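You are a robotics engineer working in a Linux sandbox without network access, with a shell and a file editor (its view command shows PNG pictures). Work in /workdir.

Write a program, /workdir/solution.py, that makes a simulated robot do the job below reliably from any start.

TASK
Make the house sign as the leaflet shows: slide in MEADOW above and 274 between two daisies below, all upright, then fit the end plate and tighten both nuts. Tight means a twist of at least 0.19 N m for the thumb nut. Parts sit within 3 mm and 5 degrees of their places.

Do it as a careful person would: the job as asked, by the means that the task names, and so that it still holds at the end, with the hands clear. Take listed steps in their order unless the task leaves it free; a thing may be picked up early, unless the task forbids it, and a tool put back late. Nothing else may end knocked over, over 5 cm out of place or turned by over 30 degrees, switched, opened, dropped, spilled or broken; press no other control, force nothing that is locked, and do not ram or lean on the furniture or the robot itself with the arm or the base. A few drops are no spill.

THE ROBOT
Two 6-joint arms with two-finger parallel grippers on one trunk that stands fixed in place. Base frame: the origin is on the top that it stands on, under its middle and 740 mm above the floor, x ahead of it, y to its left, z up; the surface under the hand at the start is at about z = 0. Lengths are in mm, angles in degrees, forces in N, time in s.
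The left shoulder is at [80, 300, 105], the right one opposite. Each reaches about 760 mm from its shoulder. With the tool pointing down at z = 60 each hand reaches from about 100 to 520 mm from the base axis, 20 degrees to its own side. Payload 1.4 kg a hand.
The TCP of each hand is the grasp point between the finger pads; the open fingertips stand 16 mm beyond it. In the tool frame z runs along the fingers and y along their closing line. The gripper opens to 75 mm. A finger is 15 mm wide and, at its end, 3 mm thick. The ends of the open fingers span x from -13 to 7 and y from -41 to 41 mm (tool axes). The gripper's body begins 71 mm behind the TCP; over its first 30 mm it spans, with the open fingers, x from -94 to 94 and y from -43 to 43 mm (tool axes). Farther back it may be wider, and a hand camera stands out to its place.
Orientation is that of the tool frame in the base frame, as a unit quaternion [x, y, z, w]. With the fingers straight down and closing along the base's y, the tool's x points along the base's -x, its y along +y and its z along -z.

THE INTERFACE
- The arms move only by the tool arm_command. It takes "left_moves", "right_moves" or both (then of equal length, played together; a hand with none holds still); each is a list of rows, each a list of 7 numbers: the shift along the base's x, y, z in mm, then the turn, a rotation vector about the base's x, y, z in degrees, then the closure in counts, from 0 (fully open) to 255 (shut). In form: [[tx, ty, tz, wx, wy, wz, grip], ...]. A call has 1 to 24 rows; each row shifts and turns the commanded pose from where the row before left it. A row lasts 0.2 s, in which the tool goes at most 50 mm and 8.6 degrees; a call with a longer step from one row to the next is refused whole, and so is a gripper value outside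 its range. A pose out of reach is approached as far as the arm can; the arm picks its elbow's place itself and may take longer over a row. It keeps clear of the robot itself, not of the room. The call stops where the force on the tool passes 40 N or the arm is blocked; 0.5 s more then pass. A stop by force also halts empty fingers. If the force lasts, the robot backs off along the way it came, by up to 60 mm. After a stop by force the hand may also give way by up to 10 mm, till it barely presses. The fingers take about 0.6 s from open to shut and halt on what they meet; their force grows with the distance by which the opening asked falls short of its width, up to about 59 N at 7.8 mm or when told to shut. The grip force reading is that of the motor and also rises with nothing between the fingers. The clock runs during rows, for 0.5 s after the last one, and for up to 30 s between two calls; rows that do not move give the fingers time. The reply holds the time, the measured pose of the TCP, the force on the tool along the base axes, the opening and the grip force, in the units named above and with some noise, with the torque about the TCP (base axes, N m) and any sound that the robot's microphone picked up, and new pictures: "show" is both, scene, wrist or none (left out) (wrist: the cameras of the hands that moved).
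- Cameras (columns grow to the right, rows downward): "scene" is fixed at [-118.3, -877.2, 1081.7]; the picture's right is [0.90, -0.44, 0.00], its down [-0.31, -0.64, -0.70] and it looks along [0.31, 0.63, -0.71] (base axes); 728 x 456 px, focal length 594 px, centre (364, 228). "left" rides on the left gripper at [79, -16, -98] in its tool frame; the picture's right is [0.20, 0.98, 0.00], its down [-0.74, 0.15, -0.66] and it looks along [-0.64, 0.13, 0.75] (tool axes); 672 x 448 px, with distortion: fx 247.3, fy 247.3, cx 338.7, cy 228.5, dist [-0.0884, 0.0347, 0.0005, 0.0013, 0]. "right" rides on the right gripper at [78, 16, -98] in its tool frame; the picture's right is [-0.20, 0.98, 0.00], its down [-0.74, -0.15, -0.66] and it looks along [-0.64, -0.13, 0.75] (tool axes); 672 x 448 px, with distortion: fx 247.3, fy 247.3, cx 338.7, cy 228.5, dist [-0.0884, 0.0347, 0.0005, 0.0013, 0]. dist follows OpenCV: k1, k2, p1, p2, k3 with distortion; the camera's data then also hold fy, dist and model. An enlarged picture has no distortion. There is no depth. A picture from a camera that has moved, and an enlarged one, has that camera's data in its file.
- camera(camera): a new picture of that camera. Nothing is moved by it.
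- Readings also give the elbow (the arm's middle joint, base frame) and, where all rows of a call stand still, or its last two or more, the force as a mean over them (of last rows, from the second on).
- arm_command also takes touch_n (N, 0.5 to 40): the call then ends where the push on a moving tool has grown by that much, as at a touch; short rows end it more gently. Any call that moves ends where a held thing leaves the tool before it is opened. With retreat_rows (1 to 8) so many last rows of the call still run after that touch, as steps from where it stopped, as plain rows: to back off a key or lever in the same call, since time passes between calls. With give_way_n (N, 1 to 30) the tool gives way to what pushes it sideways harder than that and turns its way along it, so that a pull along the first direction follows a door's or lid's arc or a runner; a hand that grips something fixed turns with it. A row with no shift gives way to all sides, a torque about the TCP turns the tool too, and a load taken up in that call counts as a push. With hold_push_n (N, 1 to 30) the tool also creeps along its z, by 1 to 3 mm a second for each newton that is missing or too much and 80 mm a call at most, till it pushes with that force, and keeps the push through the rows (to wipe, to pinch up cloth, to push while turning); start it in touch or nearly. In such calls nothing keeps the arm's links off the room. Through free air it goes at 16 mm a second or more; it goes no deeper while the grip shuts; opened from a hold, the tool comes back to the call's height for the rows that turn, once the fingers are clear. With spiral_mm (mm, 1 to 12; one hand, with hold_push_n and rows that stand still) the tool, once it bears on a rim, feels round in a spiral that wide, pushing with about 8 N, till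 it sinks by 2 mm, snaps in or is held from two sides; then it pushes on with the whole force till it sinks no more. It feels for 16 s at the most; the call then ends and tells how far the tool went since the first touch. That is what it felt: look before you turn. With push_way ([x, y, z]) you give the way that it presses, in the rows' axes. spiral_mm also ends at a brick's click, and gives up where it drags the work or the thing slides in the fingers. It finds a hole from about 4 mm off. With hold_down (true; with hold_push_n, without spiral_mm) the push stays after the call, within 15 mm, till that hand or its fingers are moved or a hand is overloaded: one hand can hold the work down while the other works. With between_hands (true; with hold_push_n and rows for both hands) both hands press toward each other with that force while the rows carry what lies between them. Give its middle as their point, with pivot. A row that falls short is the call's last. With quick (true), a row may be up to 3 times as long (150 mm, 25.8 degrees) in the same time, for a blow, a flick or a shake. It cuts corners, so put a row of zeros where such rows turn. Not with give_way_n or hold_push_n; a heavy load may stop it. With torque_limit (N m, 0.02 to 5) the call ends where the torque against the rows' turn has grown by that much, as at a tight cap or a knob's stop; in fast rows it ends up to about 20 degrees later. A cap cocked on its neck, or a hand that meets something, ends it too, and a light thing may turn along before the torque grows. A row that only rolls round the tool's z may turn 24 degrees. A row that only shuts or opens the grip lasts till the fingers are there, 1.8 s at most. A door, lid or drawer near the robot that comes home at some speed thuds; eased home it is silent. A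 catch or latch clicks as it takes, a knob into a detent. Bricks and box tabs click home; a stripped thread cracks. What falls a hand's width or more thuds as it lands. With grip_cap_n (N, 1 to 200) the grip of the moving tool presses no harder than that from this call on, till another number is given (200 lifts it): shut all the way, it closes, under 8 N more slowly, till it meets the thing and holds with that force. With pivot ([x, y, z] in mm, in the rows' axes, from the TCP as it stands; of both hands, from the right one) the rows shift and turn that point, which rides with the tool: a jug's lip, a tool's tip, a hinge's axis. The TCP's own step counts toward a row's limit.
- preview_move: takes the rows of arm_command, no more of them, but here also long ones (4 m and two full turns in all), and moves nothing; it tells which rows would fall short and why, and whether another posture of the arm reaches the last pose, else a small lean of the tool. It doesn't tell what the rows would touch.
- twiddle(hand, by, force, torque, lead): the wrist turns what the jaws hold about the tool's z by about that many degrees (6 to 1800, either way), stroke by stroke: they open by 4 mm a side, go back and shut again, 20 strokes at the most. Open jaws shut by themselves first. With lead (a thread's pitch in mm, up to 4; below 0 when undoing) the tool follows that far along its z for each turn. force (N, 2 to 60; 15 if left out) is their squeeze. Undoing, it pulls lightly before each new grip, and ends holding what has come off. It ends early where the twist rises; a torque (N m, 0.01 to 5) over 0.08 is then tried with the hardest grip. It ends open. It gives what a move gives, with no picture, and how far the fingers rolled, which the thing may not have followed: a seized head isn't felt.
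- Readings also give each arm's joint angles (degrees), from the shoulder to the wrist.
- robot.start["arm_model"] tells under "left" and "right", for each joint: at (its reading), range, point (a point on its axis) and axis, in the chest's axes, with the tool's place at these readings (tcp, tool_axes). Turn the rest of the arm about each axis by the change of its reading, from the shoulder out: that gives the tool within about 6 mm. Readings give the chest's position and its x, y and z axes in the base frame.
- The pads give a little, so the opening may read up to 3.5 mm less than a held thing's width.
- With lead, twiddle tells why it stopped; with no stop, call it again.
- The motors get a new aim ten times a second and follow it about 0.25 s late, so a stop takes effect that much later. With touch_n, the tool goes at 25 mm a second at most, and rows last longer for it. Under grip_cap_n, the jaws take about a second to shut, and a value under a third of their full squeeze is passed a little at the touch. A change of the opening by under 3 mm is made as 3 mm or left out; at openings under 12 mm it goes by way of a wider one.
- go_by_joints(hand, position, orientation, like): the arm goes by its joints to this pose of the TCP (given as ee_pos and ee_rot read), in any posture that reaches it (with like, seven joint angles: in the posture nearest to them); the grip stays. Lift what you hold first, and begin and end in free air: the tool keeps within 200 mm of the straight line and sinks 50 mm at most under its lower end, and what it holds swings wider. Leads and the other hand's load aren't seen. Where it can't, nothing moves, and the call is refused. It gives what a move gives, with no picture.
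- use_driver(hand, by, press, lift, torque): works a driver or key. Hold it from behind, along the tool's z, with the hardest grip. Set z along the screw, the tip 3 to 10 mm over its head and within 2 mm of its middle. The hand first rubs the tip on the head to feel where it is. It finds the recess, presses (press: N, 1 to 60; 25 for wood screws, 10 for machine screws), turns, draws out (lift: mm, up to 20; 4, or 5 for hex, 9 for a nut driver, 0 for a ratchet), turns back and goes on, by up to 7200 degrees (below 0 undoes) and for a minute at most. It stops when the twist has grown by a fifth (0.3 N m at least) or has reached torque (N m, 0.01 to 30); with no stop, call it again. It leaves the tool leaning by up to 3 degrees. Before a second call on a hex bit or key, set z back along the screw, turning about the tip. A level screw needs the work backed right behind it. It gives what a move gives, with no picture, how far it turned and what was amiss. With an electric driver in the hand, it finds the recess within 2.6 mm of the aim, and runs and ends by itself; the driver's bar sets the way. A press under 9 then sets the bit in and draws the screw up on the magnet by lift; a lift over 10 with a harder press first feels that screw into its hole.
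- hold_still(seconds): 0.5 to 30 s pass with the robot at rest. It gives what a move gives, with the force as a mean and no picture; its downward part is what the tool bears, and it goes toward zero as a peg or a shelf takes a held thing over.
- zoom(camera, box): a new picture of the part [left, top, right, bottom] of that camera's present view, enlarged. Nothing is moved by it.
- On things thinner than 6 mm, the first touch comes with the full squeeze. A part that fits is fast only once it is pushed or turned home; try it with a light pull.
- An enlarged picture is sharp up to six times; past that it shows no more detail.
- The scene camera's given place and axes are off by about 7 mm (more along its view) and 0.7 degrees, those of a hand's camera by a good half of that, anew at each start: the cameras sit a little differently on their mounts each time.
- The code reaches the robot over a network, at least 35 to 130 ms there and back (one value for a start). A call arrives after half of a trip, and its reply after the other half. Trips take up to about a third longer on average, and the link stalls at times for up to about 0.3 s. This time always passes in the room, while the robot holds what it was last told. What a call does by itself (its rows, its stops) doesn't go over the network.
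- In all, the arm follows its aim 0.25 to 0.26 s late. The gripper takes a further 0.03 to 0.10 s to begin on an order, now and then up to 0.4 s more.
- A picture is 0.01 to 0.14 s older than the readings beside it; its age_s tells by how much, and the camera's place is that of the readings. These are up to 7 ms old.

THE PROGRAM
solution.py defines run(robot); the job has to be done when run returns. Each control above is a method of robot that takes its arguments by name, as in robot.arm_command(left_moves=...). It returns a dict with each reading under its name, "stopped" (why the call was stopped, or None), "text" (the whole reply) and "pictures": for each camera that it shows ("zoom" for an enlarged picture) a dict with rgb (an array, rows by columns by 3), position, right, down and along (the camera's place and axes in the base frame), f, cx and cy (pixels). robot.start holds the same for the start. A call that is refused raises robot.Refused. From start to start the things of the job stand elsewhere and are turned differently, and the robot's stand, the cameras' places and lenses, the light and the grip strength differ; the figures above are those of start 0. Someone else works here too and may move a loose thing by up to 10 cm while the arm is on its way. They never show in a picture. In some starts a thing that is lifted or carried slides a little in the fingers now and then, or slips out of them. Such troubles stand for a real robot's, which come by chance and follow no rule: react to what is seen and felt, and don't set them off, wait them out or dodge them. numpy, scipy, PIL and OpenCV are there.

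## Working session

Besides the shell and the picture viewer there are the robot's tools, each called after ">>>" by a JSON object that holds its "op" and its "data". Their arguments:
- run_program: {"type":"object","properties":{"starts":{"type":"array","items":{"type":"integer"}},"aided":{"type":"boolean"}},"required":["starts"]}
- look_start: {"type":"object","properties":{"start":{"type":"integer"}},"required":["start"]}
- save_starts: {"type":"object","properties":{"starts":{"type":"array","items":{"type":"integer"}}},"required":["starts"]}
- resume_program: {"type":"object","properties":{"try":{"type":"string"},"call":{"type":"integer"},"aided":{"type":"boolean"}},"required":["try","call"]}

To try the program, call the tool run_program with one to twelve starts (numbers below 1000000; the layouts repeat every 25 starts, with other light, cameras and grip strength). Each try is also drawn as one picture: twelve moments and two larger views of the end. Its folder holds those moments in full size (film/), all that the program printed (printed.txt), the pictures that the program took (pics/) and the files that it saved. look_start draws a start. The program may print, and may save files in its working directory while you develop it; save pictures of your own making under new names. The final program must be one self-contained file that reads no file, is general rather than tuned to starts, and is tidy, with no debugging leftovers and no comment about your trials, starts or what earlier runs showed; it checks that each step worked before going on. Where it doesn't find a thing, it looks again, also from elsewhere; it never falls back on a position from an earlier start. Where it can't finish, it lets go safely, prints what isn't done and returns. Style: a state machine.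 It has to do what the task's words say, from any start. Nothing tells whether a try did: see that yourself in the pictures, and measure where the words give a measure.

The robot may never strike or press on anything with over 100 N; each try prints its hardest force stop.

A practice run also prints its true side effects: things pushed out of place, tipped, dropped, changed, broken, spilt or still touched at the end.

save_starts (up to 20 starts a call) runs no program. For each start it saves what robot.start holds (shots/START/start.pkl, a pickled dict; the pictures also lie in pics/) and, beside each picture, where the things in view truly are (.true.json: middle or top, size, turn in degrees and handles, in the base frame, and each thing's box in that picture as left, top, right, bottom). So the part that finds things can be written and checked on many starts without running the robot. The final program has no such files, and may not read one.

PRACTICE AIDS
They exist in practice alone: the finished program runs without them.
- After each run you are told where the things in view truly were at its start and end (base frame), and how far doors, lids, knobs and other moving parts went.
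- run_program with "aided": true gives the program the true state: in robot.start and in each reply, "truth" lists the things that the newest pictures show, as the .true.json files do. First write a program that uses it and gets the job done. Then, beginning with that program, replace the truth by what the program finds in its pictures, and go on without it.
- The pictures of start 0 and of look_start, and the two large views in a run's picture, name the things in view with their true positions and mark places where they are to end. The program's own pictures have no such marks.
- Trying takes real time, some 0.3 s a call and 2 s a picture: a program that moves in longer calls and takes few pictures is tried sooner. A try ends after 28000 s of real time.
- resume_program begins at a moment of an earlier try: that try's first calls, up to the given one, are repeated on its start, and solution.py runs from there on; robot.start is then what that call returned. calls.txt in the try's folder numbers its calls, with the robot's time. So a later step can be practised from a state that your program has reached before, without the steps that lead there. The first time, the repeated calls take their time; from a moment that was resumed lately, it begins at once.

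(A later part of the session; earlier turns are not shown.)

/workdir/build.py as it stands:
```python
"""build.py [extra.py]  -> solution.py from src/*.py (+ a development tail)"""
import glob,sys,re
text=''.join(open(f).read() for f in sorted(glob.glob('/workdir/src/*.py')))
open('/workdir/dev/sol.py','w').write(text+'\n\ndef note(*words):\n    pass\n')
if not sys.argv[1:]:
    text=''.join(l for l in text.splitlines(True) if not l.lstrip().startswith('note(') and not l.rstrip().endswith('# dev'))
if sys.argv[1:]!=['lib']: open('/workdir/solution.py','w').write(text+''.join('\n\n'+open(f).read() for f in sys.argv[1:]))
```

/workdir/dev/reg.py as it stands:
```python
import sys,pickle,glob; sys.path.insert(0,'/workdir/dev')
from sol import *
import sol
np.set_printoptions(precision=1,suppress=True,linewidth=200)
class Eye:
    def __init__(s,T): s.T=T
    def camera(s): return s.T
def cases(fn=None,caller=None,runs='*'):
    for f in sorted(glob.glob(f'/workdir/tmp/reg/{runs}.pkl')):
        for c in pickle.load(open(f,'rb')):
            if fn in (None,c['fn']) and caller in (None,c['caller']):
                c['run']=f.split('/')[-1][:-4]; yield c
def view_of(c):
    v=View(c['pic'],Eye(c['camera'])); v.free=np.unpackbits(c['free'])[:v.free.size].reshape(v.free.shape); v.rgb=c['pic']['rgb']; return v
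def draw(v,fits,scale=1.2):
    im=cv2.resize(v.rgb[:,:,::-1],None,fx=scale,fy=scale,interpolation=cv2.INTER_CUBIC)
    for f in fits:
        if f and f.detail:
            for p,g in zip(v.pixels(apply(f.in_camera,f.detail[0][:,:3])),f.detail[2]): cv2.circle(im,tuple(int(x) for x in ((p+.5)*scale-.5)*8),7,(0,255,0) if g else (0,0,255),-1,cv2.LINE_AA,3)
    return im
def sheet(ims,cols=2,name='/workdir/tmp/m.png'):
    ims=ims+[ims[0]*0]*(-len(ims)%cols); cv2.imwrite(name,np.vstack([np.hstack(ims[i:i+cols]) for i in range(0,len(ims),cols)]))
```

```bash
cd /workdir; cat src/g_plan.py
```

```text
# ---------------------------------------------------------------- planning

TRAVEL = 54.0
LEANS = (-30, -15, 0, 15, 30, 41)
REGRASP = 3.0
PAD = np.array([0, 0, 12.0])
NUT_GAP, NUT_TIPS, ARC_STEP = 39.0, RAIL_TOP + PLATE_THICK + 4, 7.5
HAND_BULK = np.vstack([grid((-94, -55, -15, 14), (-43, 0, 43), (-71,)), grid((-94, -44, 6), (-43, 43), (-110,)),
                       grid((55, 97), (-32, 32), (-80, -118)), grid((-84, -4), (-40, 40), (-165, -225))])

LINK_BULK = {2: grid((-28,), (-33, 33), (100, 170, 245)), 3: grid((-36, 36), (-36, 36), (0, 74))}


def hand_points(gap):
    return np.vstack([finger_hull(1, gap), finger_hull(-1, gap), HAND_BULK])


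def nearness(arm, q, points):
    """How badly points of the tool frame crowd the robot's mast and the arm's own foot."""
    x, y, _ = arm.base
    posts = np.array([(0, 0, 55, 56), (0, 0, 24, 400), (x, y, 63, 147), (x, y - 67, 48, 57), (x, y + 67, 48, 57)])
    points = apply(arm.chain(q)[-1], points)[..., None, :]
    clearance = np.maximum(length(points[..., :2] - posts[:, :2]) - posts[:, 2], points[..., 2] - posts[:, 3])
    return (np.clip(18 - clearance.min((-1, -2)), 0, None) / 6) ** 2


def hover(T):
    """The pose raised so that it can be carried over all the parts."""
    return shift(z=max(TRAVEL - T[2, 3], 28)) @ T


class Step:
    """One part of the job: where it is laid in the frame, and where it ends."""

    def __init__(self, label, laid, final=None, last=False):
        self.label, self.laid, self.final, self.last = label, laid, laid if final is None else final, last

    def __str__(self):
        return {"plate": "the end plate", "nut": "a thumb nut"}.get(self.label, f"the {self.label} tile")

    def on_track(self, T):
        """Whether a pose in the frame lies on the way from where the thing is laid to where it ends."""
        nearest = np.clip(T[:3, 3], *np.sort([self.laid[:3, 3], self.final[:3, 3]], 0))
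        turned = wrap(yaw_of(T), SYMMETRY.get(self.label, 360))
        return (np.abs(T[:3, 3] - nearest) < (9, 5, 6)).all() and abs(turned) < 8


def leaflet_steps():
    steps = []
    for y, row in ((CHANNEL_Y, "MEADOW"), (-CHANNEL_Y, ("daisy", "2", "7", "4", "daisy"))):
        for k, label in enumerate(row):
            final = shift(WIDTHS[label] * (k + 0.5) - CHANNEL_END, y, FLOOR)
            steps.append(Step(label, shift(BAY_X, y, FLOOR), final, k == len(row) - 1))
    steps.append(Step("plate", shift(STUD_X, 0, RAIL_TOP)))
    return steps + [Step("nut", shift(STUD_X, y, STUD_TOP), shift(STUD_X, y, RAIL_TOP + PLATE_THICK))
                    for y in (STUD_Y, -STUD_Y)]


class Grip:
    """A way for one arm to hold a thing: `hold` is the tool's pose in the thing's frame."""

    def __init__(self, arm, label, side, lean):
        self.arm, self.label, self.lean = arm, label, lean
        across = side % 180 == 90
        self.width = {"nut": 2 * NUT_RADIUS, "plate": 14.0}.get(label) or (WIDTHS[label] if across else TILE_LENGTH)
        self.gap = min(self.width + 16, OPEN)
        self.hold = upright(side, lean) @ shift(*-PAD)
        self.level = {"nut": 4.5, "plate": PLATE_THICK + 2.5}.get(label, 2.0)
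        self.hold[2, 3] += self.level - self.tips()
        self.fits_frame = lean == 0 if label == "nut" else across and -15 <= lean <= 30
        self.cost = 0.6 * (lean / 30) ** 2 + 0.5 * (lean < -15)

    def tips(self):
        """Height of the fingertips over the thing's underside."""
        return apply(self.hold, finger_hull(1, self.width))[:, 2].min()

    def holds(self):
        """Whether the shut fingers stand as far apart as the thing is wide."""
        return -5 < self.arm.gap - self.width < 2


def grips(arms, label):
    sides = {"nut": range(0, 360, 30), "plate": (90, 270)}.get(label, range(0, 360, 90))
    return [Grip(arm, label, side, lean) for arm in arms for side in sides for lean in LEANS]


class Planner:
    """Chooses grips, places to put a thing down for a new grip, views, and ways through the air."""

    def __init__(self, world):
        self.world, self.shunned, self.parks = world, [], {}

    def hazard(self, arm, q, points):
        """How badly the arm, with points of its tool frame, crowds the robot itself and the room."""
        room, cost = self.world.room, nearness(arm, q, points)
        if room:
            links = [arm.footing() @ link for link in arm.chain(q + arm.deviation(q))]
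            hand, limbs = apply(links[-1], points), [apply(links[k], bulk) for k, bulk in LINK_BULK.items()]
            cost += 0.3 * room.intrusion(hand) + (room.collision(np.concatenate([hand, *limbs], -2)) / 18) ** 2
        return cost

    def effort(self, arm, tools, gap, lift=TRAVEL):
        """How awkward it is to work at tool poses and `lift` mm over them; infinite out of reach."""
        q = arm.solve(np.stack([tools, shift(z=lift) @ tools]))
        slack = np.minimum(q - JOINT_LOW, JOINT_HIGH - q).min(0)
        cost = 2 * (np.clip(1 - slack / (10, 10, 12, 4, 10, 12), 0, None) ** 2).sum(-1) + 0.3 * (q[0, ..., 5] / 116) ** 2
        cost += 0.05 * np.clip(-q[..., 1].min(0) - 10, 0, None)
        cost += self.hazard(arm, np.nan_to_num(q), hand_points(gap)).max(0)
        other = next(other for other in self.world.arms if other is not arm)
        parked = np.linspace(other.base, other.tool(self.parks[other])[:3, 3], 5)[:, :2]
        cost += 0.04 * np.clip(240 - length(tools[..., None, :2, 3] - parked).min(-1), 0, None)
        for who, T in self.shunned:
            alike = (apart(tools, T) < 45) & (np.abs(tools - T)[..., :3, :3].max((-1, -2)) < 0.2)
            cost += 4 * alike * (who is arm)
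        return np.where(np.isnan(cost), np.inf, cost)

    def crowding(self, tools, gap, mark):
        """How deep the hand would reach into the other things, with a margin."""
        points, depth = apply(tools, hand_points(gap)), 0
        for other in self.world.marks:
            if other is not mark:
                local, boxes = apply(inv(other.pose), points)[..., None, :], SHAPES[other.label].boxes
                within = np.minimum(local - boxes[:, 0] + (4, 4, 99), boxes[:, 1] - local + (4, 4, 0)).min(-1)
                depth += np.maximum(within.max((-1, -2)), 0)
        return depth

    # -- taking and laying

    def spots(self, label, own):
        """Poses on the bare table where a thing can be put down with room for the fingers."""
        radius = length(SHAPES[label].half) + 18
        places = shift(*grid(np.arange(100, 700, 25), np.arange(-700, 701, 25)).T)
        free = distance_to(~self.world.room.bare)[cells(places[:, :2, 3])] > radius
        for mark in self.world.marks:
            free &= ~inside(mark, places, radius) | (mark is own)
        kept = []
        for place in places[free]:
            if all(apart(place, other) > 60 for other in kept):
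                kept.append(place)
        return (np.reshape(kept, (-1, 1, 4, 4)) @ turn(2, np.arange(0, SYMMETRY.get(label, 360), 30))).reshape(-1, 4, 4)

    def at_frame(self, grip, places):
        """Effort of working with a grip at poses in the frame; over a nut the camera should face the frame."""
        tools = places @ grip.hold
        cost = self.effort(grip.arm, self.world.frame.pose @ tools, grip.width, 35) + grip.cost
        if grip.label == "nut":
            cost += (length((tools @ shift(-60))[..., :2, 3] - (100, 0)) / 80) ** 2
        return cost if grip.fits_frame else cost + np.inf

    def laying(self, step, grip):
        """Effort of laying the thing in the frame with a grip, and the best pose for it there."""
        turns = {"nut": np.arange(0, 360, 30), "plate": (0, 180)}.get(step.label, (0,))
        places = step.laid @ turn(2, np.array(turns))
        cost = self.at_frame(grip, places)
        return cost.min(), places[cost.argmin()]

    def relays(self, step, choices, direct, own):
        """Places for a new grip, the effort that remains from each, and that which remains with each grip."""
        spots = self.spots(step.label, own)
        table = self.taking(choices, spots) + [[2 * (grip.lean > 30)] for grip in choices]
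        onward = direct
        for _ in range(3):
            rest = REGRASP + (table + onward[:, None]).min(0)
            onward = np.minimum(direct, (table + rest).min(1, initial=np.inf))
        return spots, rest, onward

    def taking(self, choices, places, lift=TRAVEL):
        """Effort of taking a thing at places with each of some grips."""
        return np.array([self.effort(grip.arm, places @ grip.hold, grip.gap, lift) + grip.cost for grip in choices])

    def choose_grip(self, step, mark):
        """The best grip on a thing where it lies, and the whole effort of the step with it."""
        choices = grips(self.world.arms, step.label)
        taking = self.taking(choices, mark.pose, hover(mark.pose)[2, 3] - mark.pose[2, 3])
        for k in np.flatnonzero(np.isfinite(taking)):
            taking[k] += 0.8 * self.crowding(mark.pose @ choices[k].hold, choices[k].gap, mark)
        onward = np.array([self.laying(step, grip)[0] for grip in choices])
        if (taking + onward).min() > taking.min() + onward.min() + REGRASP:
            onward = self.relays(step, choices, onward, mark)[2]
        return choices[(taking + onward).argmin()], (taking + onward).min()

    def choose_place(self, step, grip):
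        """Where to take a held thing: (True, pose in the frame) or (False, pose on the table)."""
        choices = grips(self.world.arms, step.label)
        direct = np.array([self.laying(step, choice)[0] for choice in choices])
        cost, place = self.laying(step, grip)
        if cost < direct.min() + REGRASP:
            return True, place
        spots, rest, _ = self.relays(step, choices, direct, None)
        here = self.taking([grip], spots)[0] + apart(spots, grip.arm.tool()) / 600
        total = here + np.minimum(rest, 1000)
        if not np.isfinite(min(cost, total.min(initial=np.inf))):
            raise Setback(f"there is no place to take {step} to")
        return (True, place) if cost <= total.min(initial=np.inf) else (False, spots[total.argmin()])

    def choose_drag(self, mark):
        """For a thing too far off to grip well: the shut fingertips on its top, and the pull that brings it in."""
        arm = min(self.world.arms, key=lambda arm: apart(mark.pose, shift(*arm.base)))
        shape, choices = SHAPES[mark.label], grips(self.world.arms, mark.label)
        x, y = mark.pose[:2, 3] - arm.base[:2]
        if np.hypot(x, y) < 480 or self.taking(choices, mark.pose).min() < 5:
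            return None
        outward = flat(*mark.pose[:2, 3], np.degrees(np.arctan2(y, x)))
        spot = apply(inv(mark.pose) @ outward, [8 - shape.half.min(), 0, 0])
        top = max(high[2] for low, high in shape.boxes if (np.abs(spot[:2]) < high[:2] + 3).all())
        headings, leans, rolls = grid(range(-60, 61, 15), range(10, 61, 10), range(-90, 91, 30)).T
        tools = (outward @ shift(8 - shape.half.min(), 0, top) @ upright(headings, leans) @ turn(2, rolls)
                 @ shift(-2, 0, -TIP))
        cost = self.effort(arm, tools, 0) + leans / 30 + np.abs(headings) / 60 + self.crowding(tools, 0, mark)
        cost += np.clip(22 - apply(tools, HAND_BULK)[..., 2].min(1), 0, None) / 3
        if not np.isfinite(cost.min()):
            return None
        grip = Grip(arm, mark.label, 0, 0)
        grip.hold = inv(mark.pose) @ tools[cost.argmin()]
        note("drag", arm.name, cost.min(), headings[cost.argmin()], leans[cost.argmin()], rolls[cost.argmin()])
        headings, spans = grid(range(-75, 76, 15), range(40, 221, 20)).T
        pulls = -spans[:, None] * (outward @ turn(2, headings))[:, :3, 0]
        trails = shift(*np.moveaxis(np.linspace(0, pulls, 9)[1:], -1, 0)) @ mark.pose
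        cost = np.minimum(self.taking(choices, trails[-1]).min(0), 12 + apart(trails[-1], shift(*arm.base)) / 50)
        cost += spans / 120 + self.effort(arm, trails[1::2] @ grip.hold, 0).mean(0)
        cost += 3 * self.world.room.intrusion(apply(trails, shape.hull(8))).max(0)
        for other in self.world.marks:
            met = inside(other, trails, length(shape.half)) & (other is not mark)
            cost += 6 * (met.mean(0) + met[-1])
        return grip, pulls[cost.argmin()]

    # -- working on a thing in the frame

    def handler(self, label, *places):
        """The grip for looking at a thing at poses in the frame, and for pushing or turning it there."""
        foot = self.world.frame.pose @ shift(*places[0][:2, 3])
        arcs = {arm: len(self.arc(arm, foot)) if label == "nut" else 99 for arm in self.world.arms}

        def cost(grip):
            change = np.abs(grip.arm.solve(self.world.frame.pose @ places[0] @ grip.hold) - grip.arm.q).max()
            return self.at_frame(grip, np.array(places)).max() + np.nan_to_num(change) / 150 + 60 / (arcs[grip.arm] + 1)
        return min((grip for grip in grips(self.world.arms, label) if grip.fits_frame), key=cost)

    def arc(self, arm, foot):
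        """The longest clockwise run of tool poses in which the fingers stand around the nut on a stud."""
        tools = shift(*foot[:3, 3]) @ upright(-np.arange(0, 720, ARC_STEP)) @ shift(z=-TIP - NUT_TIPS)
        cost = self.effort(arm, tools, NUT_GAP, 0) + self.world.room.intrusion(apply(tools, hand_points(NUT_GAP)))
        runs = itertools.groupby(range(len(tools)), key=lambda k: cost[k] < cost.min() + 2.5)
        return tools[max((list(run) for free, run in runs if free), key=len, default=[])]

    # -- searching and travelling

    def vantages(self, near):
        """Arms, tool poses and the places they look at: a given place from several sides, then all the table."""
        room, places = self.world.room, grid(np.arange(60, 850, 140), np.arange(-840, 841, 140))
        places = places[(distance_to(room.table) < 30)[cells(places)] & (room.afar[cells(places)] < 150)]
        places = sorted(places, key=lambda place: length(place - near))
        yaws, leans = grid(range(0, 360, 30), (0, 20, 40)).T
        used = collections.defaultdict(float)
        for place in [near] * 2 + places[:6] + [near] + places[6:] + places:
            tools = shift(*place) @ upright(yaws, leans) @ shift(18, 0, -110)
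            efforts = np.array([self.effort(arm, tools, OPEN, 0) for arm in self.world.arms])
            costs = np.where(efforts < 3.5, efforts + leans / 40 + used[tuple(place)], np.inf)
            which, best = np.unravel_index(costs.argmin(), costs.shape)
            used[tuple(place)] += 3 * (np.abs(wrap(yaws - yaws[best])) < 80)
            if np.isfinite(costs.min()):
                yield self.world.arms[which], tools[best], place

    def routes(self, arm, ends):
        """Postures to pass between two others: none, drawn in toward the arm's foot, swung aside, or raised."""
        tools, outward = arm.tool(ends), turn(2, ends[:, 0])[:, :3, 0]
        radii = ((tools[:, :3, 3] - arm.base) * outward).sum(1)
        yield []
        for radius in (360, 280, 200):
            yield arm.solve(shift(*(outward * (radius - radii)[:, None]).T) @ tools)
        for swung in (ends + (swing, 0, 0, 0, 0, 0) for swing in (-15, 15, -30, 30)):
            yield from (swung[:1], swung[1:], swung)
        yield arm.solve(shift(z=120) @ tools)

    def way(self, arm, goal, load):
        """A path to a posture that keeps the arm and its load off the table and away from tall things."""
        points, ends = np.vstack([hand_points(arm.gap), load]), np.array([arm.q, goal])
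        low = min(apply(arm.tool(ends), points)[..., 2].min(), TRAVEL)
        best = np.inf, None, None
        for route in self.routes(arm, ends):
            path = arm.sweep([q for q in route if not np.isnan(q).any()] + [goal])
            trace = arm.tool(path)
            raised = arm.solve(shift(z=np.clip(low - apply(trace, points)[..., 2].min(1), 0, None)) @ trace)
            path = np.where(np.isnan(raised), path, raised)
            risk = self.hazard(arm, path, points) + np.clip(low - 6 - apply(arm.tool(path), points)[..., 2].min(1), 0, None)
            best = min(best, (risk.sum() + 0.08 * len(path), risk.max(), path), key=lambda entry: entry[0])
            if risk.sum() < 0.5:
                break
        if best[1] > self.hazard(arm, ends, points).max() + 20:
            raise Blocked(f"the {arm.name} arm has no free way")
        return best[2]
```

```bash
cd /workdir; cat src/h_work.py
```

```text
# ---------------------------------------------------------------- moves and measurements that the states share

LOOKOUT = np.array([0, 5, 78, 86, 0, 0.0])
HAND_BOXES = ([0, 0, 360, 240], [312, 0, 672, 240])
LOOSE, HELD, LAID = range(3)


def lookout(arm, azimuth, roll=0):
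    """A high posture; its azimuth and roll count away from the other arm."""
    return LOOKOUT + arm.side * np.array([azimuth, 0, 0, 0, 0, roll])


class Worker:
    """The robot at one step of the job, whose thing lies LOOSE, is HELD, or has been LAID in the frame.

    `seen` is the frame's pose as the working arm last saw it, and `rest` the laid thing's pose in the frame."""

    def __init__(self, robot):
        self.robot, self.world = robot, World(robot)
        self.planner = Planner(self.world)
        self.steps, self.done, self.stage = leaflet_steps(), [], LOOSE
        self.grip = self.aim = self.seen = self.rest = None
        self.misses = 0

    @property
    def step(self):
        return self.steps[0]

    @property
    def arm(self):
        return self.grip.arm

    def load(self, arm):
        """Corners of what an arm holds, in its tool frame."""
        holds = self.stage == HELD and arm is self.arm
        return apply(inv(self.grip.hold), SHAPES[self.grip.label].hull()) if holds else np.zeros((0, 3))

    def lose(self, T):
        """The step's thing has to be sought, first around a pose."""
        self.stage, self.world.last_seen[self.step.label] = LOOSE, T

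    # -- moving

    def go(self, arm, posture):
        arm.regain_step()
        if not len(self.load(arm)) and arm.closure:
            arm.want_gap(OPEN)
        elif np.abs(posture - arm.q).max() < 1.5:
            return
        arm.follow(self.planner.way(arm, posture, self.load(arm)))
        arm.regain_step()

    def travel(self, arm, tool):
        """Park the other arm and take this one to a pose in free air; an empty hand opens on its way."""
        self.aim = None
        for other in self.world.arms:
            if other is not arm:
                self.go(other, self.planner.parks[other])
        self.aim, posture = (arm, tool), arm.solve(tool)
        if np.isnan(posture).any():
            raise Blocked(f"a pose is beyond the {arm.name} arm's reach")
        self.go(arm, posture)

    def rise(self, arm):
        """Straight up, until the fingertips and their load are clear of all the parts."""
        tool = arm.tool()
        lift = TRAVEL - apply(tool, np.vstack([hand_points(arm.gap), self.load(arm)]))[:, 2].min()
        path = arm.solve(shift(z=np.linspace(0, lift, 6)[1:]) @ tool)
        if lift > 3 and not np.isnan(path).all():
            arm.follow(path[~np.isnan(path[:, 0])], free=False)

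    def lower(self, tool, pace):
        """Straight down to a pose, unless something is in the way; the height that is left."""
        arm = self.arm
        for height in np.arange(0, max(arm.miss(tool)[0][2] - 4, 1), 18)[::-1]:
            arm.follow(arm.straight(shift(z=height) @ tool, pace), free=False)
            if arm.miss(tool)[0][2] > height + 5:
                break
        note("lowered", *arm.miss(tool), arm.reply[arm.name + "_wrist_force"])
        return arm.miss(tool)[0][2]

    def pinch(self):
        self.arm.set_gap(0)
        note("gap", self.arm.gap, self.grip.width)
        if not self.grip.holds():
            raise Setback(f"the fingers missed {self.step}")

    def release(self, stage, by=9):
        self.arm.set_gap(self.grip.width + by)
        self.stage = stage
        self.rise(self.arm)

    def thread_on(self, place):
        """Lower the held thing from a pose on the studs' tips until it has slid onto them, feeling round if it catches."""
        arm, tool = self.arm, place @ self.grip.hold
        arm.settle(shift(z=3) @ tool, within=0.6)
        note("over", *arm.miss(shift(z=3) @ tool))
        for radius in (0, 2, 3.5):
            if radius:
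                angles = np.radians(np.linspace(0, 720, 23))
                reach, sway = radius * np.sin(angles / 4) ** 0.3, 8 if self.grip.label == "nut" else 1.2
                path = arm.solve(place @ shift(reach * np.cos(angles), reach * np.sin(angles), -4)
                                 @ turn(2, sway * np.sin(1.5 * angles)) @ self.grip.hold)
                arm.follow(np.vstack([arm.q, path[~np.isnan(path[:, 0])]]), free=False)
            if self.lower(shift(z=-8) @ tool, pace=2) < 5:
                return
        raise Setback(f"{self.step} does not go onto the studs")

    # -- looking

    def scan(self, arm, postures):
        """Whole and enlarged views from postures."""
        wide, close = [], []
        for posture in postures:
            self.go(arm, posture)
            wide.append(self.world.look(arm))
            close += [self.world.look(arm, part) for part in HAND_BOXES]
        self.go(arm, self.planner.parks[arm])
        return wide, close

    def close_up(self, T, margin):
        """An enlarged view of the step's thing at a pose."""
        return self.world.close_up(self.arm, apply(T, SHAPES[self.step.label].hull(margin)))

    def measure_hold(self):
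        """Find how the thing now sits in the fingers; the view of it and of what lies below, or None."""
        grip, arm = self.grip, self.arm
        view = self.close_up(arm.tool() @ inv(grip.hold), 30 if grip.label == "nut" else 15)
        fit = fit_held(view, grip.label, grip.hold, arm.mount)
        note("hold", view, [fit], fit and untwist(grip.hold @ arm.mount @ fit.in_camera))
        if fit:
            grip.hold = inv(arm.mount @ fit.in_camera)
            grip.fits_frame &= -0.5 < grip.tips() < grip.level + 4.5 and abs(tilt_of(grip.hold) - 180 + abs(grip.lean)) < 12
            return view

    def measure_frame(self, T):
        """Look at the frame's open end, leaving out the step's thing at the pose T and the nuts that are on."""
        world, frame = self.world, self.world.frame
        view = world.close_up(self.arm, apply(frame.pose, corners(box(40, 170, -90, 90, 0, 45))))
        others = [frame.pose @ step.final for step in self.done if step.label == "nut"]
        view = view.without([apply(place, SHAPES[self.step.label].hull(3)) for place in [T, *others]])
        fit = fit_slab(view, frame.label, inv(view.camera) @ frame.pose, STEADY, thorough=True)
        note("frame", view, [fit], fit and untwist(inv(frame.pose @ shift(131)) @ fit.pose @ shift(131)))
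        if not fit or not frame.matches(fit.pose, 8):
            world.retire(frame)
        if not fit:
            raise Blocked("the frame is not seen where it was")
        self.seen = fit.pose
        world.record(fit, 8)
        world.calibrate(1)

    def line_up(self):
        """Measure the held thing and the frame below it from one pose; the view of the thing."""
        view = self.measure_hold()
        if not view or not self.grip.fits_frame:
            self.grip.fits_frame = False
            raise (Setback if view else Blocked)(f"{self.step} does not sit well in the hand")
        self.measure_frame(self.arm.tool() @ inv(self.grip.hold))
        return view

    def inspect(self, spread, *work):
        """Measure how the thing lies in the frame, with a hand that can also get to the poses `work`."""
        label = self.step.label
        self.grip = self.planner.handler(label, levelled(self.rest), *work)
        self.travel(self.arm, hover(self.world.frame.pose @ levelled(self.rest)) @ self.grip.hold)
        self.measure_frame(self.world.frame.pose @ self.rest)
        view = self.close_up(self.seen @ self.rest, 18)
        if spread is IN_CHANNEL:
            view = view.without(apply(self.seen, corners(box(-106, 106, a - 1, b + 1, LIP_TOP - 3.5, LIP_TOP))) for a, b in LIPS)
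        fit = fit_known(view, label, self.seen @ self.rest, spread)
        note("inspect", view, [fit], fit and untwist(inv(self.seen) @ fit.pose), self.arm.name, self.grip.lean)
        if not fit:
            self.misses += 1
            if self.misses % 2 == 0:
                self.lose(self.seen @ self.rest)
            raise Blocked(f"{self.step} is not seen in the frame")
        self.rest, self.misses = inv(self.seen) @ fit.pose, 0
```

```bash
cd /workdir; cat src/i_job.py
```

```text
# ---------------------------------------------------------------- the job

INWARD_VIEWS = ((-12, 0), (-25, -90), (-50, 0), (-70, 90))
OUTWARD_VIEWS = ((25, 90), (55, 0), (70, -90))
SCENE_BOXES = ([0, 0, 400, 250], [328, 0, 728, 250], [0, 206, 400, 456], [328, 206, 728, 456])
PUSH_TO, FINGER_BACK = 87.0, 4.0
FREE, STIFF, TIGHT = range(3)
STIFF_TWIST, TIGHT_TWIST, FULL_TWIST = 0.25, 0.27, 0.35
PATIENCE = 12


class Job(Worker):
    """The state machine. Each state is a method that returns the next state; a Setback leads to `recover`."""

    def __init__(self, robot):
        super().__init__(robot)
        self.visits, self.trouble = collections.Counter(), None
        self.mark = self.target = self.pull = None
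        self.empty_places, self.turned, self.feel = [], 0, FREE

    def run(self, state):
        while state:
            self.visits[state.__name__] += 1
            if self.visits[state.__name__] > PATIENCE and state != self.choose:
                state = self.give_up
            try:
                note("--", state.__name__, self.steps and self.step.label)
                state = state()
            except (Setback, self.robot.Refused) as trouble:
                note("SETBACK", trouble)
                self.trouble, state = trouble, self.recover

    # -- finding

    def survey(self):
        """Calibrate the cameras and the arms, and find all the parts and the room around them."""
        world, parks = self.world, self.planner.parks

        def clear_air(arm, posture):
            return self.planner.hazard(arm, posture, hand_points(OPEN)) < 3.5
        for arm in world.arms:
            self.go(arm, parks.setdefault(arm, lookout(arm, arm.side * arm.q[0])))
        wide, close = [world.look()], [world.look(box=part) for part in SCENE_BOXES]
        for arm in world.arms:
            whole, parts = self.scan(arm, [lookout(arm, *view) for view in INWARD_VIEWS])
            world.find_mount(arm, whole, parts)
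            wide, close = wide + whole, close + parts
        world.take_in_tiles(close)
        world.draw_map(wide + close, ("frame",))
        for arm in world.arms:
            postures = [lookout(arm, *view) for view in OUTWARD_VIEWS]
            azimuths = [azimuth for azimuth in range(-10, 51, 10) if clear_air(arm, lookout(arm, azimuth))]
            parks[arm] = lookout(arm, max(azimuths)) if azimuths else parks[arm]
            whole, parts = self.scan(arm, list(itertools.takewhile(lambda q: clear_air(arm, q), postures)))
            world.take_in_tiles(parts)
            wide, close = wide + whole, close + parts
        world.draw_map(wide + close, ("frame", "plate", "nut"))
        note("marks", *[f"{m.label}:{len(m.sightings)}" for m in world.marks], [float(parks[a][0]) for a in world.arms])
        return self.choose

    def choose(self):
        """Decide how the present step goes on."""
        if not self.steps:
            return self.finish
        if not self.world.all(self.world.frame_label):
            return self.search
        if self.stage == HELD:
            return self.carry
        if self.stage == LAID:
            return {"plate": self.check_plate, "nut": self.check_nut}.get(self.step.label, self.check_tile)
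        plans = [(*self.planner.choose_grip(self.step, mark), mark) for mark in self.world.all(self.step.label)]
        if not plans:
            return self.search
        self.grip, effort, self.mark = min(plans, key=lambda plan: plan[1])
        note("grip", self.grip.arm.name, self.grip.width, self.grip.lean, effort, self.mark.pose[:3, 3])
        may_drag = not isinstance(self.mark, Perch) and (self.visits["drag"] < 3 or not np.isfinite(effort))
        self.grip, self.pull = may_drag and self.planner.choose_drag(self.mark) or (self.grip, None)
        if self.pull is None and not np.isfinite(effort):
            self.world.retire(self.mark)
            raise Setback(f"{self.step} is out of reach")
        return self.approach

    def search(self):
        """Look for the frame or the step's thing: first where it was last, then all over the table."""
        world = self.world
        label = self.step.label if world.all(world.frame_label) else world.frame_label
        near = world.last_seen.get(label, np.mean([mark.pose for mark in world.marks] or [shift(300)], 0))
        for arm, tool, place in self.planner.vantages(near[:2, 3]):
            self.travel(arm, tool)
            if any(self.take_in(fit) for fit in world.look_around(arm, label, place)):
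                return self.choose
        self.trouble = f"the {label} is not found" if label == world.frame_label else f"{self.step} is not found"
        return self.give_up

    def take_in(self, fit):
        """Note where a thing has been found; False if it is a part of the sign, or has twice been a mistake."""
        if fit.label == self.world.frame_label:
            self.world.record(fit, 20)
            return True
        local = inv(self.world.frame.pose) @ fit.pose
        if self.step.on_track(local):
            self.stage, self.rest = LAID, local
            return True
        fixed = inside(self.world.frame, fit.pose, 0) and local[0, 3] < -CHANNEL_END
        if (fixed or any(step.label == fit.label and step.on_track(local) for step in self.done)
                or sum(apart(fit.pose, T) < 12 for T in self.empty_places) > 1):
            return False
        self.world.record_close(fit)
        return True

    # -- fetching

    def approach(self):
        """Hover over the thing and see that it is still there."""
        mark, spread = self.mark, ASKEW if isinstance(self.mark, Perch) else NEAR
        self.travel(self.arm, hover(mark.pose) @ self.grip.hold)
        view = self.close_up(mark.pose, 30)
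        fits = [fit_known(view, mark.label, mark.pose, spread)]
        if not fits[0] or fits[0].share < 0.9:
            fits += find(view, mark.label, mark.pose[:2, 3], SHAPES[mark.label].half.max() + 45, spread, mark.pose[2, 3])
        note("measure", view, fits)
        fit = min((fit for fit in fits if fit and fit.label == mark.label),
                  key=lambda fit: apart(fit.pose, mark.pose) - 20 * fit.share, default=None)
        if not fit or not mark.matches(fit.pose, 20):
            self.world.retire(mark)
            if fit and self.take_in(fit):
                return self.choose
            self.empty_places.append(mark.pose)
            raise Blocked(f"{self.step} is not seen where it was")
        self.target = fit.pose if spread is ASKEW else levelled(fit.pose)
        self.target = self.target @ turn(2, yaw_of(mark.pose) - yaw_of(mark.facing(fit.pose)))
        note("at", untwist(inv(mark.pose) @ self.target))
        mark.add(fit)
        self.world.calibrate(1)
        return self.grasp if self.pull is None else self.drag

    def drag(self):
        """Press the shut fingertips on the thing and draw it toward the arm."""
        arm, tool = self.arm, self.target @ self.grip.hold
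        pressed = shift(z=-min(6 + 3 * self.visits["drag"], 15)) @ tool
        arm.set_gap(0)
        arm.settle(shift(z=14) @ tool, within=2.5)
        path = arm.solve(shift(*np.linspace(0, self.pull, int(length(self.pull) / 10) + 2).T) @ pressed)
        arm.follow(arm.straight(pressed, pace=5), free=False)
        touched = arm.tool()
        note("pressed", self.pull, *arm.miss(tool), arm.reply[arm.name + "_wrist_force"], 180 - tilt_of(tool))
        arm.follow(path[~np.isnan(path[:, 0])], free=False)
        note("dragged", *arm.miss(shift(*self.pull) @ tool), arm.reply[arm.name + "_wrist_force"])
        self.world.retire(self.mark)
        self.world.marks.append(Mark(self.mark.label, shift(*arm.miss(touched)[0]) @ self.target))
        self.rise(arm)
        return self.choose

    def grasp(self):
        grip, arm = self.grip, self.arm
        tool = self.target @ grip.hold
        arm.want_gap(grip.gap)
        arm.settle(shift(z=16) @ tool, within=1.6)
        if self.lower(tool, pace=6) > 4:
            raise Blocked("the fingers met something on the way down")
        self.pinch()
        self.world.retire(self.mark)
        self.stage = HELD
        self.rise(arm)
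        return self.carry

    def carry(self):
        """Take the held thing over the frame, or over a place for a new grip."""
        in_frame, self.target = self.planner.choose_place(self.step, self.grip)
        note("to", in_frame, self.target[:3, 3], yaw_of(self.target))
        self.travel(self.arm, hover(self.world.frame.pose @ self.target if in_frame else self.target) @ self.grip.hold)
        if not self.grip.holds():
            raise Setback(f"{self.step} has slipped")
        if not in_frame:
            return self.put_down
        return {"plate": self.lay_plate, "nut": self.set_nut}.get(self.step.label, self.lay_tile)

    def put_down(self):
        """Put the thing on the table, to take it up with a better grip."""
        grip, measured = self.grip, self.measure_hold()
        if self.lower(shift(z=max(-1, -grip.tips())) @ self.target @ grip.hold, pace=6) > 5.5 and measured:
            self.world.room.bare &= ~footprint(self.target, 40)
            raise Setback("the place on the table is taken")
        self.world.marks.append(Mark(grip.label, self.arm.tool() @ inv(grip.hold)))
        self.release(LOOSE)
        return self.choose

    def take_again(self):
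        """The thing lies badly in the frame and has to be taken up once more."""
        self.world.marks.append(Perch(self.step.label, self.seen @ self.rest))
        self.stage = LOOSE
        return self.choose

    # -- tiles

    def lay_tile(self):
        """Lay the tile between the low rails in front of its channel."""
        self.line_up()
        tool = self.seen @ self.target @ self.grip.hold
        self.arm.settle(shift(z=7) @ tool)
        if self.lower(shift(z=-1.5) @ tool, pace=3) > 7.5:
            raise Setback("something lies in front of the channel")
        self.rest = self.target
        self.release(LAID)
        return self.check_tile

    def check_tile(self):
        """See whether the tile is far enough in its channel, or else lies so that it can be slid in."""
        step, half = self.step, WIDTHS[self.step.label] / 2
        ends = shift((PUSH_TO + FINGER_BACK, self.rest[0, 3] + half + 11), step.laid[1, 3], FLOOR)
        self.inspect(IN_CHANNEL if self.rest[0, 3] - half < CHANNEL_END - 8 else ASKEW, *ends)
        x, y = self.rest[:2, 3]
        if x + half < CHANNEL_END + (0.6 if step.last else -6):
            return self.advance
        askew = tilt_of(self.rest) > 2.8 or abs(y - step.laid[1, 3]) > 3.5 or abs(yaw_of(self.rest)) > 6
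        if x - half > CHANNEL_END - 2 and (askew or self.visits["check_tile"] % 3 == 0):
            return self.take_again
        return self.slide_tile

    def slide_tile(self):
        """Push the tile, and those before it, along the channel with the shut fingertips."""
        arm, y, half = self.arm, self.step.laid[1, 3], WIDTHS[self.step.label] / 2

        def behind(rear, lift=0):
            return self.seen @ shift(rear + FINGER_BACK, y, FLOOR + 1 + lift) @ self.grip.hold
        rear = self.rest[0, 3] + half
        arm.want_gap(0)
        arm.follow(arm.straight(behind(rear + 7, 30)))
        arm.settle(behind(rear + 7, 10), within=1.5)
        if self.lower(behind(rear + 7), pace=5) > 4:
            raise Blocked("the fingers do not get behind the tile")
        end = PUSH_TO - min(3 * (self.visits["slide_tile"] - 1), 6)
        for stop in np.linspace(rear, end, int((rear - end) / 16) + 2)[1:]:
            arm.follow(arm.straight(behind(stop), pace=6), free=False)
            reached = stop + arm.miss(behind(stop))[0] @ self.seen[:3, 0]
            note("push", stop, self.seen[:3, :3].T @ arm.miss(behind(stop))[0], arm.reply[arm.name + "_wrist_force"])
            self.rest = shift(min(rear, reached + 4) - half, y, FLOOR)
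            if reached - stop > 12:
                break
        arm.follow(arm.straight(behind(reached + 8, 1), pace=6), free=False)
        self.rise(arm)
        return self.check_tile

    # -- the end plate

    def lay_plate(self):
        """Lower the end plate over both studs."""
        self.line_up()
        place = self.seen @ self.target
        self.thread_on(shift(z=STUD_TOP - RAIL_TOP) @ place)
        if self.lower(self.seen @ shift(0.8, 0, -2) @ self.target @ self.grip.hold, pace=3) > 9:
            raise Setback("the end plate does not go down on the studs")
        self.rest = self.target
        self.release(LAID, by=14)
        return self.check_plate

    def check_plate(self):
        """See whether the plate lies flat on the rails."""
        self.inspect(ON_STUDS)
        offset = self.rest[:3, 3] - self.step.laid[:3, 3]
        if tilt_of(self.rest) > 2.5 or length(offset[:2]) > 2.8 or offset[2] > 3:
            return self.take_again
        self.world.close_frame()
        return self.advance

    # -- nuts

    def set_nut(self):
        """Slide the nut onto the tip of its stud."""
        view = self.line_up().without([apply(self.arm.tool() @ inv(self.grip.hold), SHAPES["nut"].hull(1.2))])
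        foot = self.seen @ shift(z=-STUD_TOP) @ self.target
        stud = fit_stud(view, inv(view.camera) @ foot)
        note("stud", view, [stud], stud and (inv(self.seen) @ stud.pose)[:3, 3])
        if not stud and self.visits["set_nut"] < 3:
            raise Blocked("the stud is not seen")
        self.thread_on((stud.pose if stud else foot) @ shift(z=STUD_TOP))
        self.rest, self.turned, self.feel = shift(z=-6) @ self.target, 0, FREE
        self.release(LAID, by=12)
        return self.check_nut

    def check_nut(self):
        """See that the nut sits on its stud, and once it feels tight, that it is down on the plate."""
        self.inspect(ON_STUD)
        offset = self.rest[:3, 3] - self.step.final[:3, 3]
        if length(offset[:2]) > 7:
            return self.take_again
        if self.feel == TIGHT and (offset[2] < 3.5 or self.turned > 1800):
            return self.advance
        return self.turn_nut if self.feel == FREE else self.tighten_nut

    def around_nut(self):
        """Bring the open fingers around the nut; the arc of tool poses for turning it, and the index of this one."""
        arm = self.arm
        arc = self.planner.arc(arm, self.seen @ shift(*self.rest[:2, 3]))
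        note("arc", len(arc) * ARC_STEP, arm.name)
        if len(arc) < 6:
            raise Blocked("there is no room to turn the nut")
        at = min(np.abs(wrap(yaw_of(arc) - yaw_of(arm.tool()))).argmin(), max(len(arc) - 9, 0))
        self.aim = arm, arc[at]
        arm.want_gap(NUT_GAP)
        arm.settle(shift(z=20) @ arc[at], within=1.5)
        if self.lower(arc[at], pace=6) > 4:
            raise Blocked("the fingers do not get around the nut")
        return arc, at

    def leave_nut(self, feel):
        self.feel, self.rest = feel, self.step.final
        self.arm.set_gap(NUT_GAP)
        self.rise(self.arm)
        return self.check_nut

    def turn_nut(self):
        """Run the nut down stroke by stroke, until the twist stops the hand."""
        arm, (arc, at), turned = self.arm, self.around_nut(), self.turned
        pressed, back = arm.solve(shift(z=-min(2 + turned // 2500, 5)) @ arc), arm.solve(arc)
        with contextlib.suppress(Resisted):
            while self.turned < turned + 2800:
                self.aim = arm, arc[0]
                arm.set_gap(NUT_GAP)
                arm.follow(back[:at + 1:2][::-1], free=False, quick=True)
                self.pinch()
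                self.aim, at = (arm, arc[-1]), len(arc) - 1
                arm.follow(pressed[::-2][::-1][1:], free=False, quick=True, torque_limit=STIFF_TWIST)
                self.turned += at * ARC_STEP
                note("stroke", self.turned, arm.miss(arc[at])[0], arm.reply[arm.name + "_moment"], arm.reply[arm.name + "_wrist_force"], arm.gap)
        self.turned += np.abs(back - arm.q).max(1).argmin() * ARC_STEP
        if turned + 200 < self.turned < 2800:
            self.visits.clear()
        return self.leave_nut(STIFF)

    def tighten_nut(self):
        """Turn on in small steps and read the twist; the fingers bite hardest once on every facet of the rim."""
        arm, (arc, at), hardest = self.arm, self.around_nut(), 0
        self.pinch()
        for angle in np.arange(3, min(46, (len(arc) - 1 - at) * ARC_STEP + 1), 3):
            arm.follow(arm.solve(arc[at] @ turn(2, [angle])), free=False)
            hardest = max(hardest, arm.reply[arm.name + "_moment"][2])
            note("twist", angle, arm.reply[arm.name + "_moment"], wrap(yaw_of(arm.tool()) - yaw_of(arc[at])) + angle, arm.gap)
            if hardest >= FULL_TWIST:
                break
        return self.leave_nut(TIGHT if hardest >= TIGHT_TWIST else FREE)

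    # -- going on, and ending

    def advance(self):
        """The step is done."""
        self.done.append(self.steps.pop(0))
        self.stage, self.empty_places, self.turned, self.feel = LOOSE, [], 0, FREE
        self.visits.clear()
        return self.choose

    def recover(self):
        """See whether the hand still has its thing, shun a pose that did not work, and back off upward."""
        if self.stage == HELD:
            self.arm.set_gap(0)
            if not self.grip.holds():
                self.lose(self.arm.tool())
                self.aim = None
        if isinstance(self.trouble, Blocked) and self.aim:
            self.planner.shunned.append(self.aim)
        self.aim = None
        for arm in self.world.arms:
            if not len(self.load(arm)) and 5 < arm.gap < OPEN - 2:
                arm.set_gap(min(arm.gap + 10, OPEN))
            self.rise(arm)
        return self.choose if self.world.room else self.survey

    def give_up(self):
        """Put down what is held, and tell what is not done."""
        attempt = contextlib.suppress(Setback, self.robot.Refused)
        if self.stage == HELD:
            self.grip.fits_frame = False
            with attempt:
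                self.rise(self.arm)
                self.carry()
            with attempt:
                tool = self.arm.tool()
                self.lower(shift(z=-apply(tool, self.load(self.arm))[:, 2].min()) @ tool, pace=6)
            with attempt:
                self.release(LOOSE)
        print(f"Stopped, since {self.trouble or 'a step keeps failing'}. Not in place:", ", ".join(map(str, self.steps)))
        return self.finish

    def finish(self):
        """Take both hands clear."""
        for arm, park in self.planner.parks.items():
            with contextlib.suppress(Setback, self.robot.Refused):
                if arm.gap > 5:
                    arm.set_gap(min(arm.gap + 10, OPEN))
                self.rise(arm)
                self.go(arm, park)
        if not self.steps:
            print("The sign is assembled and both nuts are tight.")


def run(robot):
    job = Job(robot)
    job.run(job.survey)
```

```bash
cd /workdir; cat dev/tail.py; cat dev/off2.py; cat dev/rv.py; ls tmp/room
```

```text
import sys,os,time; sys.path.insert(0,'/workdir/dev')
from harness import Tap
_log=[None,None,0]
def note(*words):
    out=[]
    for i,w in enumerate(words):
        if isinstance(w,View):
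            im=cv2.resize(w.rgb[:,:,::-1],None,fx=1.5,fy=1.5,interpolation=cv2.INTER_CUBIC)
            for f in words[i+1]:
                if f and f.detail:
                    for p,g in zip(w.pixels(apply(f.in_camera,f.detail[0][:,:3])),f.detail[2]): cv2.circle(im,tuple(int(x) for x in ((p+.5)*1.5-.5)*8),7,(0,255,0) if g else (0,0,255),-1,cv2.LINE_AA,3)
            _log[2]+=1; name=f'v{_log[2]:03d}_{words[0]}.jpg'; os.makedirs('dbg',exist_ok=True); cv2.imwrite('dbg/'+name,im); out.append(name[:4])
        elif isinstance(w,list) and all(isinstance(f,Fit) or f is None for f in w): out+=[f'{f.share:.2f}/{f.count}' if f else 'None' for f in w]
        elif isinstance(w,(float,np.floating)): out.append(f'{w:.2f}')
        else: out.append(str(w))
    if words[0]=='--': out.append(f'#{_log[1].count} {time.time()-_t0:.0f}s')
    print(*out,file=_log[0],flush=True)
_t0=time.time()
import pickle,json
class _P(pickle.Pickler):
    def persistent_id(s,o): return 'robot' if o is _log[1] else ('cls',o.__name__) if isinstance(o,type) and globals().get(o.__name__) is o and o.__module__==Job.__module__ else None
class _U(pickle.Unpickler):
    def persistent_load(s,p): return _log[1] if p=='robot' else globals()[p[1]]
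_advance=Job.advance
def _save(self):
    for a in self.world.arms: a.reply={k:v for k,v in a.reply.items() if k!='pictures'}
    with open(f'state_{_log[1].count}.pkl','wb') as f: _P(f).dump(self)
def advance(self):
    r=_advance(self)
    if len(self.steps)<=3 or DEV.get('all'): _save(self)
    return r
Job.advance=advance
_survey=Job.survey
def survey(self):
    r=_survey(self); _save(self); note('rss',resource.getrusage(resource.RUSAGE_SELF).ru_maxrss//1024)
    return None if DEV.get('survey') else r
import resource
_dm=World.draw_map
def draw_map(self,views,labels):
    _dm(self,views,labels)
    if len(labels)>1 and type(_log[1]).__name__=='Tap':
        out=dict(views=[dict(pic=dict(rgb=v.rgb,f=v.focal[0],fy=v.focal[1],cx=v.centre[0]+.5,cy=v.centre[1]+.5,dist=v.distortion),free=np.packbits(v.free),camera=v.camera,scene=v.eye is self.scene) for v in views],
                 marks=[(k.label,k.pose) for k in self.marks],counts=[len(k.sightings) for k in self.marks],errors=[a.error for a in self.arms],mounts=[a.mount for a in self.arms],start=dict(_log[1].start))
        pickle.dump(out,open('/workdir/tmp/room/'+os.path.basename(os.getcwd())+'.pkl','wb'))
World.draw_map=draw_map
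Job.survey=survey
DEV=json.load(open('/workdir/dev/cfg.json'))
def run(robot):
    np.set_printoptions(precision=1,suppress=True,linewidth=160); cv2.setNumThreads(1)
    _log[0]=open('log.txt','w'); _log[1]=robot=robot if type(robot).__name__=='Replay' else Tap(robot)
    if DEV.get('state'):
        job=_U(open('/workdir/runs/'+DEV['state'],'rb')).load(); robot.count=int(DEV['state'].split('_')[-1][:-4])
        experiment(job) if "experiment" in globals() else job.run(job.choose)
    else:
        job=Job(robot); job.run(job.survey)
"""offline planning on real room maps"""
from rv import *
import time
sol.note=lambda *a: out.append(str([x if isinstance(x,str) else round(float(x)) for x in a[1:]])) if a[0]=='drag' else None
for run in sys.argv[1:] or sorted(f[:-4] for f in __import__('os').listdir('/workdir/tmp/room')):
    job,w,views,d=load_room(run); w.draw_map(views,()); p=job.planner; del views; out=[]; t=time.time()
    for a in w.arms:
        az=[k for k in range(-10,51,10) if p.hazard(a,lookout(a,k),hand_points(OPEN))<3.5]; p.parks[a]=lookout(a,max(az)); out.append(f'park{max(az)} views {[round(float(p.hazard(a,lookout(a,*v),hand_points(OPEN)))) for v in OUTWARD_VIEWS]}')
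    for st in job.steps:
        if not w.all(st.label): out.append(st.label+":-"); continue
        (g,e),m=min(((p.choose_grip(st,m),m) for m in w.all(st.label)),key=lambda x:x[0][1]); dr=p.choose_drag(m); g=dr[0] if dr else g
        a=g.arm; q=a.solve(hover(m.pose)@g.hold); a.q=p.parks[a]; a.gap=75
        try: path=p.way(a,q,np.zeros((0,3))); hz=p.hazard(a,path,hand_points(75)).max()
        except Blocked: hz=99
        hq=p.hazard(a,a.solve(m.pose@g.hold),hand_points(0 if dr else g.gap))
        out.append(st.label[0]+f':{e:.0f}'+(f'[hz {hq:.0f} way {hz:.0f}]' if max(hz,hq)>1.5 else '')+(f'(drag {dr[1][:2]} -> {p.choose_grip(st,Mark(m.label,shift(*dr[1])@m.pose))[1]:.0f})' if dr else ''))
        w.retire(m)
    for st in job.steps[-2:]:
        out.append('arc '+'/'.join(str(int(len(p.arc(a,w.frame.pose@shift(*st.laid[:2,3])))*ARC_STEP)) for a in w.arms))
    print(run,*out,f'vant {len(list(p.vantages(np.array([300,0.]))))}',f'{time.time()-t:.0f}s',flush=True)
from reg import *
class R:
    Refused=Exception
    def __init__(s,start): s.start=start
def load_room(run):
    d=pickle.load(open(f'/workdir/tmp/room/{run}.pkl','rb')); job=Job(R(d['start'])); w=job.world
    for a,e,m in zip(w.arms,d['errors'],d['mounts']): a.error,a.mount=e,m
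    w.marks=[Mark(l,T) for l,T in d['marks']]
    views=[]
    for c in d['views']:
        v=view_of(c); v.scene=c['scene']; views.append(v)
    return job,w,views,d
def picture(w,views,extra=None):
    tot=np.zeros((len(MAP_X),len(MAP_Y),3)); n=np.zeros(tot.shape[:2])
    for v in views:
        uv=v.pixels(P:=apply(inv(v.camera),np.dstack([*np.meshgrid(MAP_X,MAP_Y,indexing='ij'),0*n])))
        slant=np.hypot(MAP_X[:,None]-v.camera[0,3],MAP_Y-v.camera[1,3])/v.camera[2,3]
        k=v.shows(uv)*(P[...,2]>10)*(slant<2.4)*(1+slant**2)**-1.5; tot+=k[...,None]*v.sample(v.rgb,uv); n+=k
    im=(tot/np.maximum(n,1e-6)[...,None]).astype(np.uint8)[:,:,::-1]; S=1.75
    im=cv2.resize(im,None,fx=S,fy=S,interpolation=cv2.INTER_LINEAR)
    H=cv2.resize(w.room.boards.astype(np.float32),None,fx=S,fy=S)
    for lv,col in ((5,(0,255,0)),(60,(0,255,255)),(150,(0,128,255)),(260,(0,0,255))):
        cv2.drawContours(im,cv2.findContours(np.uint8(H>lv),cv2.RETR_LIST,cv2.CHAIN_APPROX_NONE)[0],-1,col,1)
    px=lambda p:np.int32(np.c_[(p[:,1]-MAP_Y[0])/CELL+.5,(p[:,0]-MAP_X[0])/CELL+.5]*S)
    for m in w.marks: cv2.polylines(im,[px(apply(m.pose,np.array([(1,1,0),(1,-1,0),(-1,-1,0),(-1,1,0)])*(*SHAPES[m.label].half,0)))],True,(255,0,255),1)
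    for p in extra or []: cv2.polylines(im,[px(p)],True,(255,255,0),1)
    return np.ascontiguousarray(im[::-1,::-1])
if __name__=='__main__':
    ims=[]
    for run in sys.argv[1:]:
        job,w,views,d=load_room(run); w.draw_map(views,())
        ims.append(picture(w,views,[apply(flat(433,-348,179),[(210,96,0),(-210,96,0),(-210,-96,0),(210,-96,0)])] if run.endswith('t12') else None)); cv2.putText(ims[-1],run,(5,20),0,.6,(255,255,255))
    sheet(ims,3)
022_start18.pkl
022_start2.pkl
024_start0.pkl
024_start12.pkl
024_start5.pkl
026_start101.pkl
026_start103.pkl
026_start104.pkl
026_start106.pkl
026_start107.pkl
026_start108.pkl
```

```bash
cd /workdir/dev; python ../build.py lib 2>&1 | tail -2; cd /workdir; python build.py lib; cd dev; timeout 560 python rv.py 024_start0 024_start5 024_start12 026_start106 026_start107 026_start108; ls -la ../tmp/m.png
```

```text
-rw-r--r-- 1 agent agent 1863563 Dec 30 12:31 ../tmp/m.png
```

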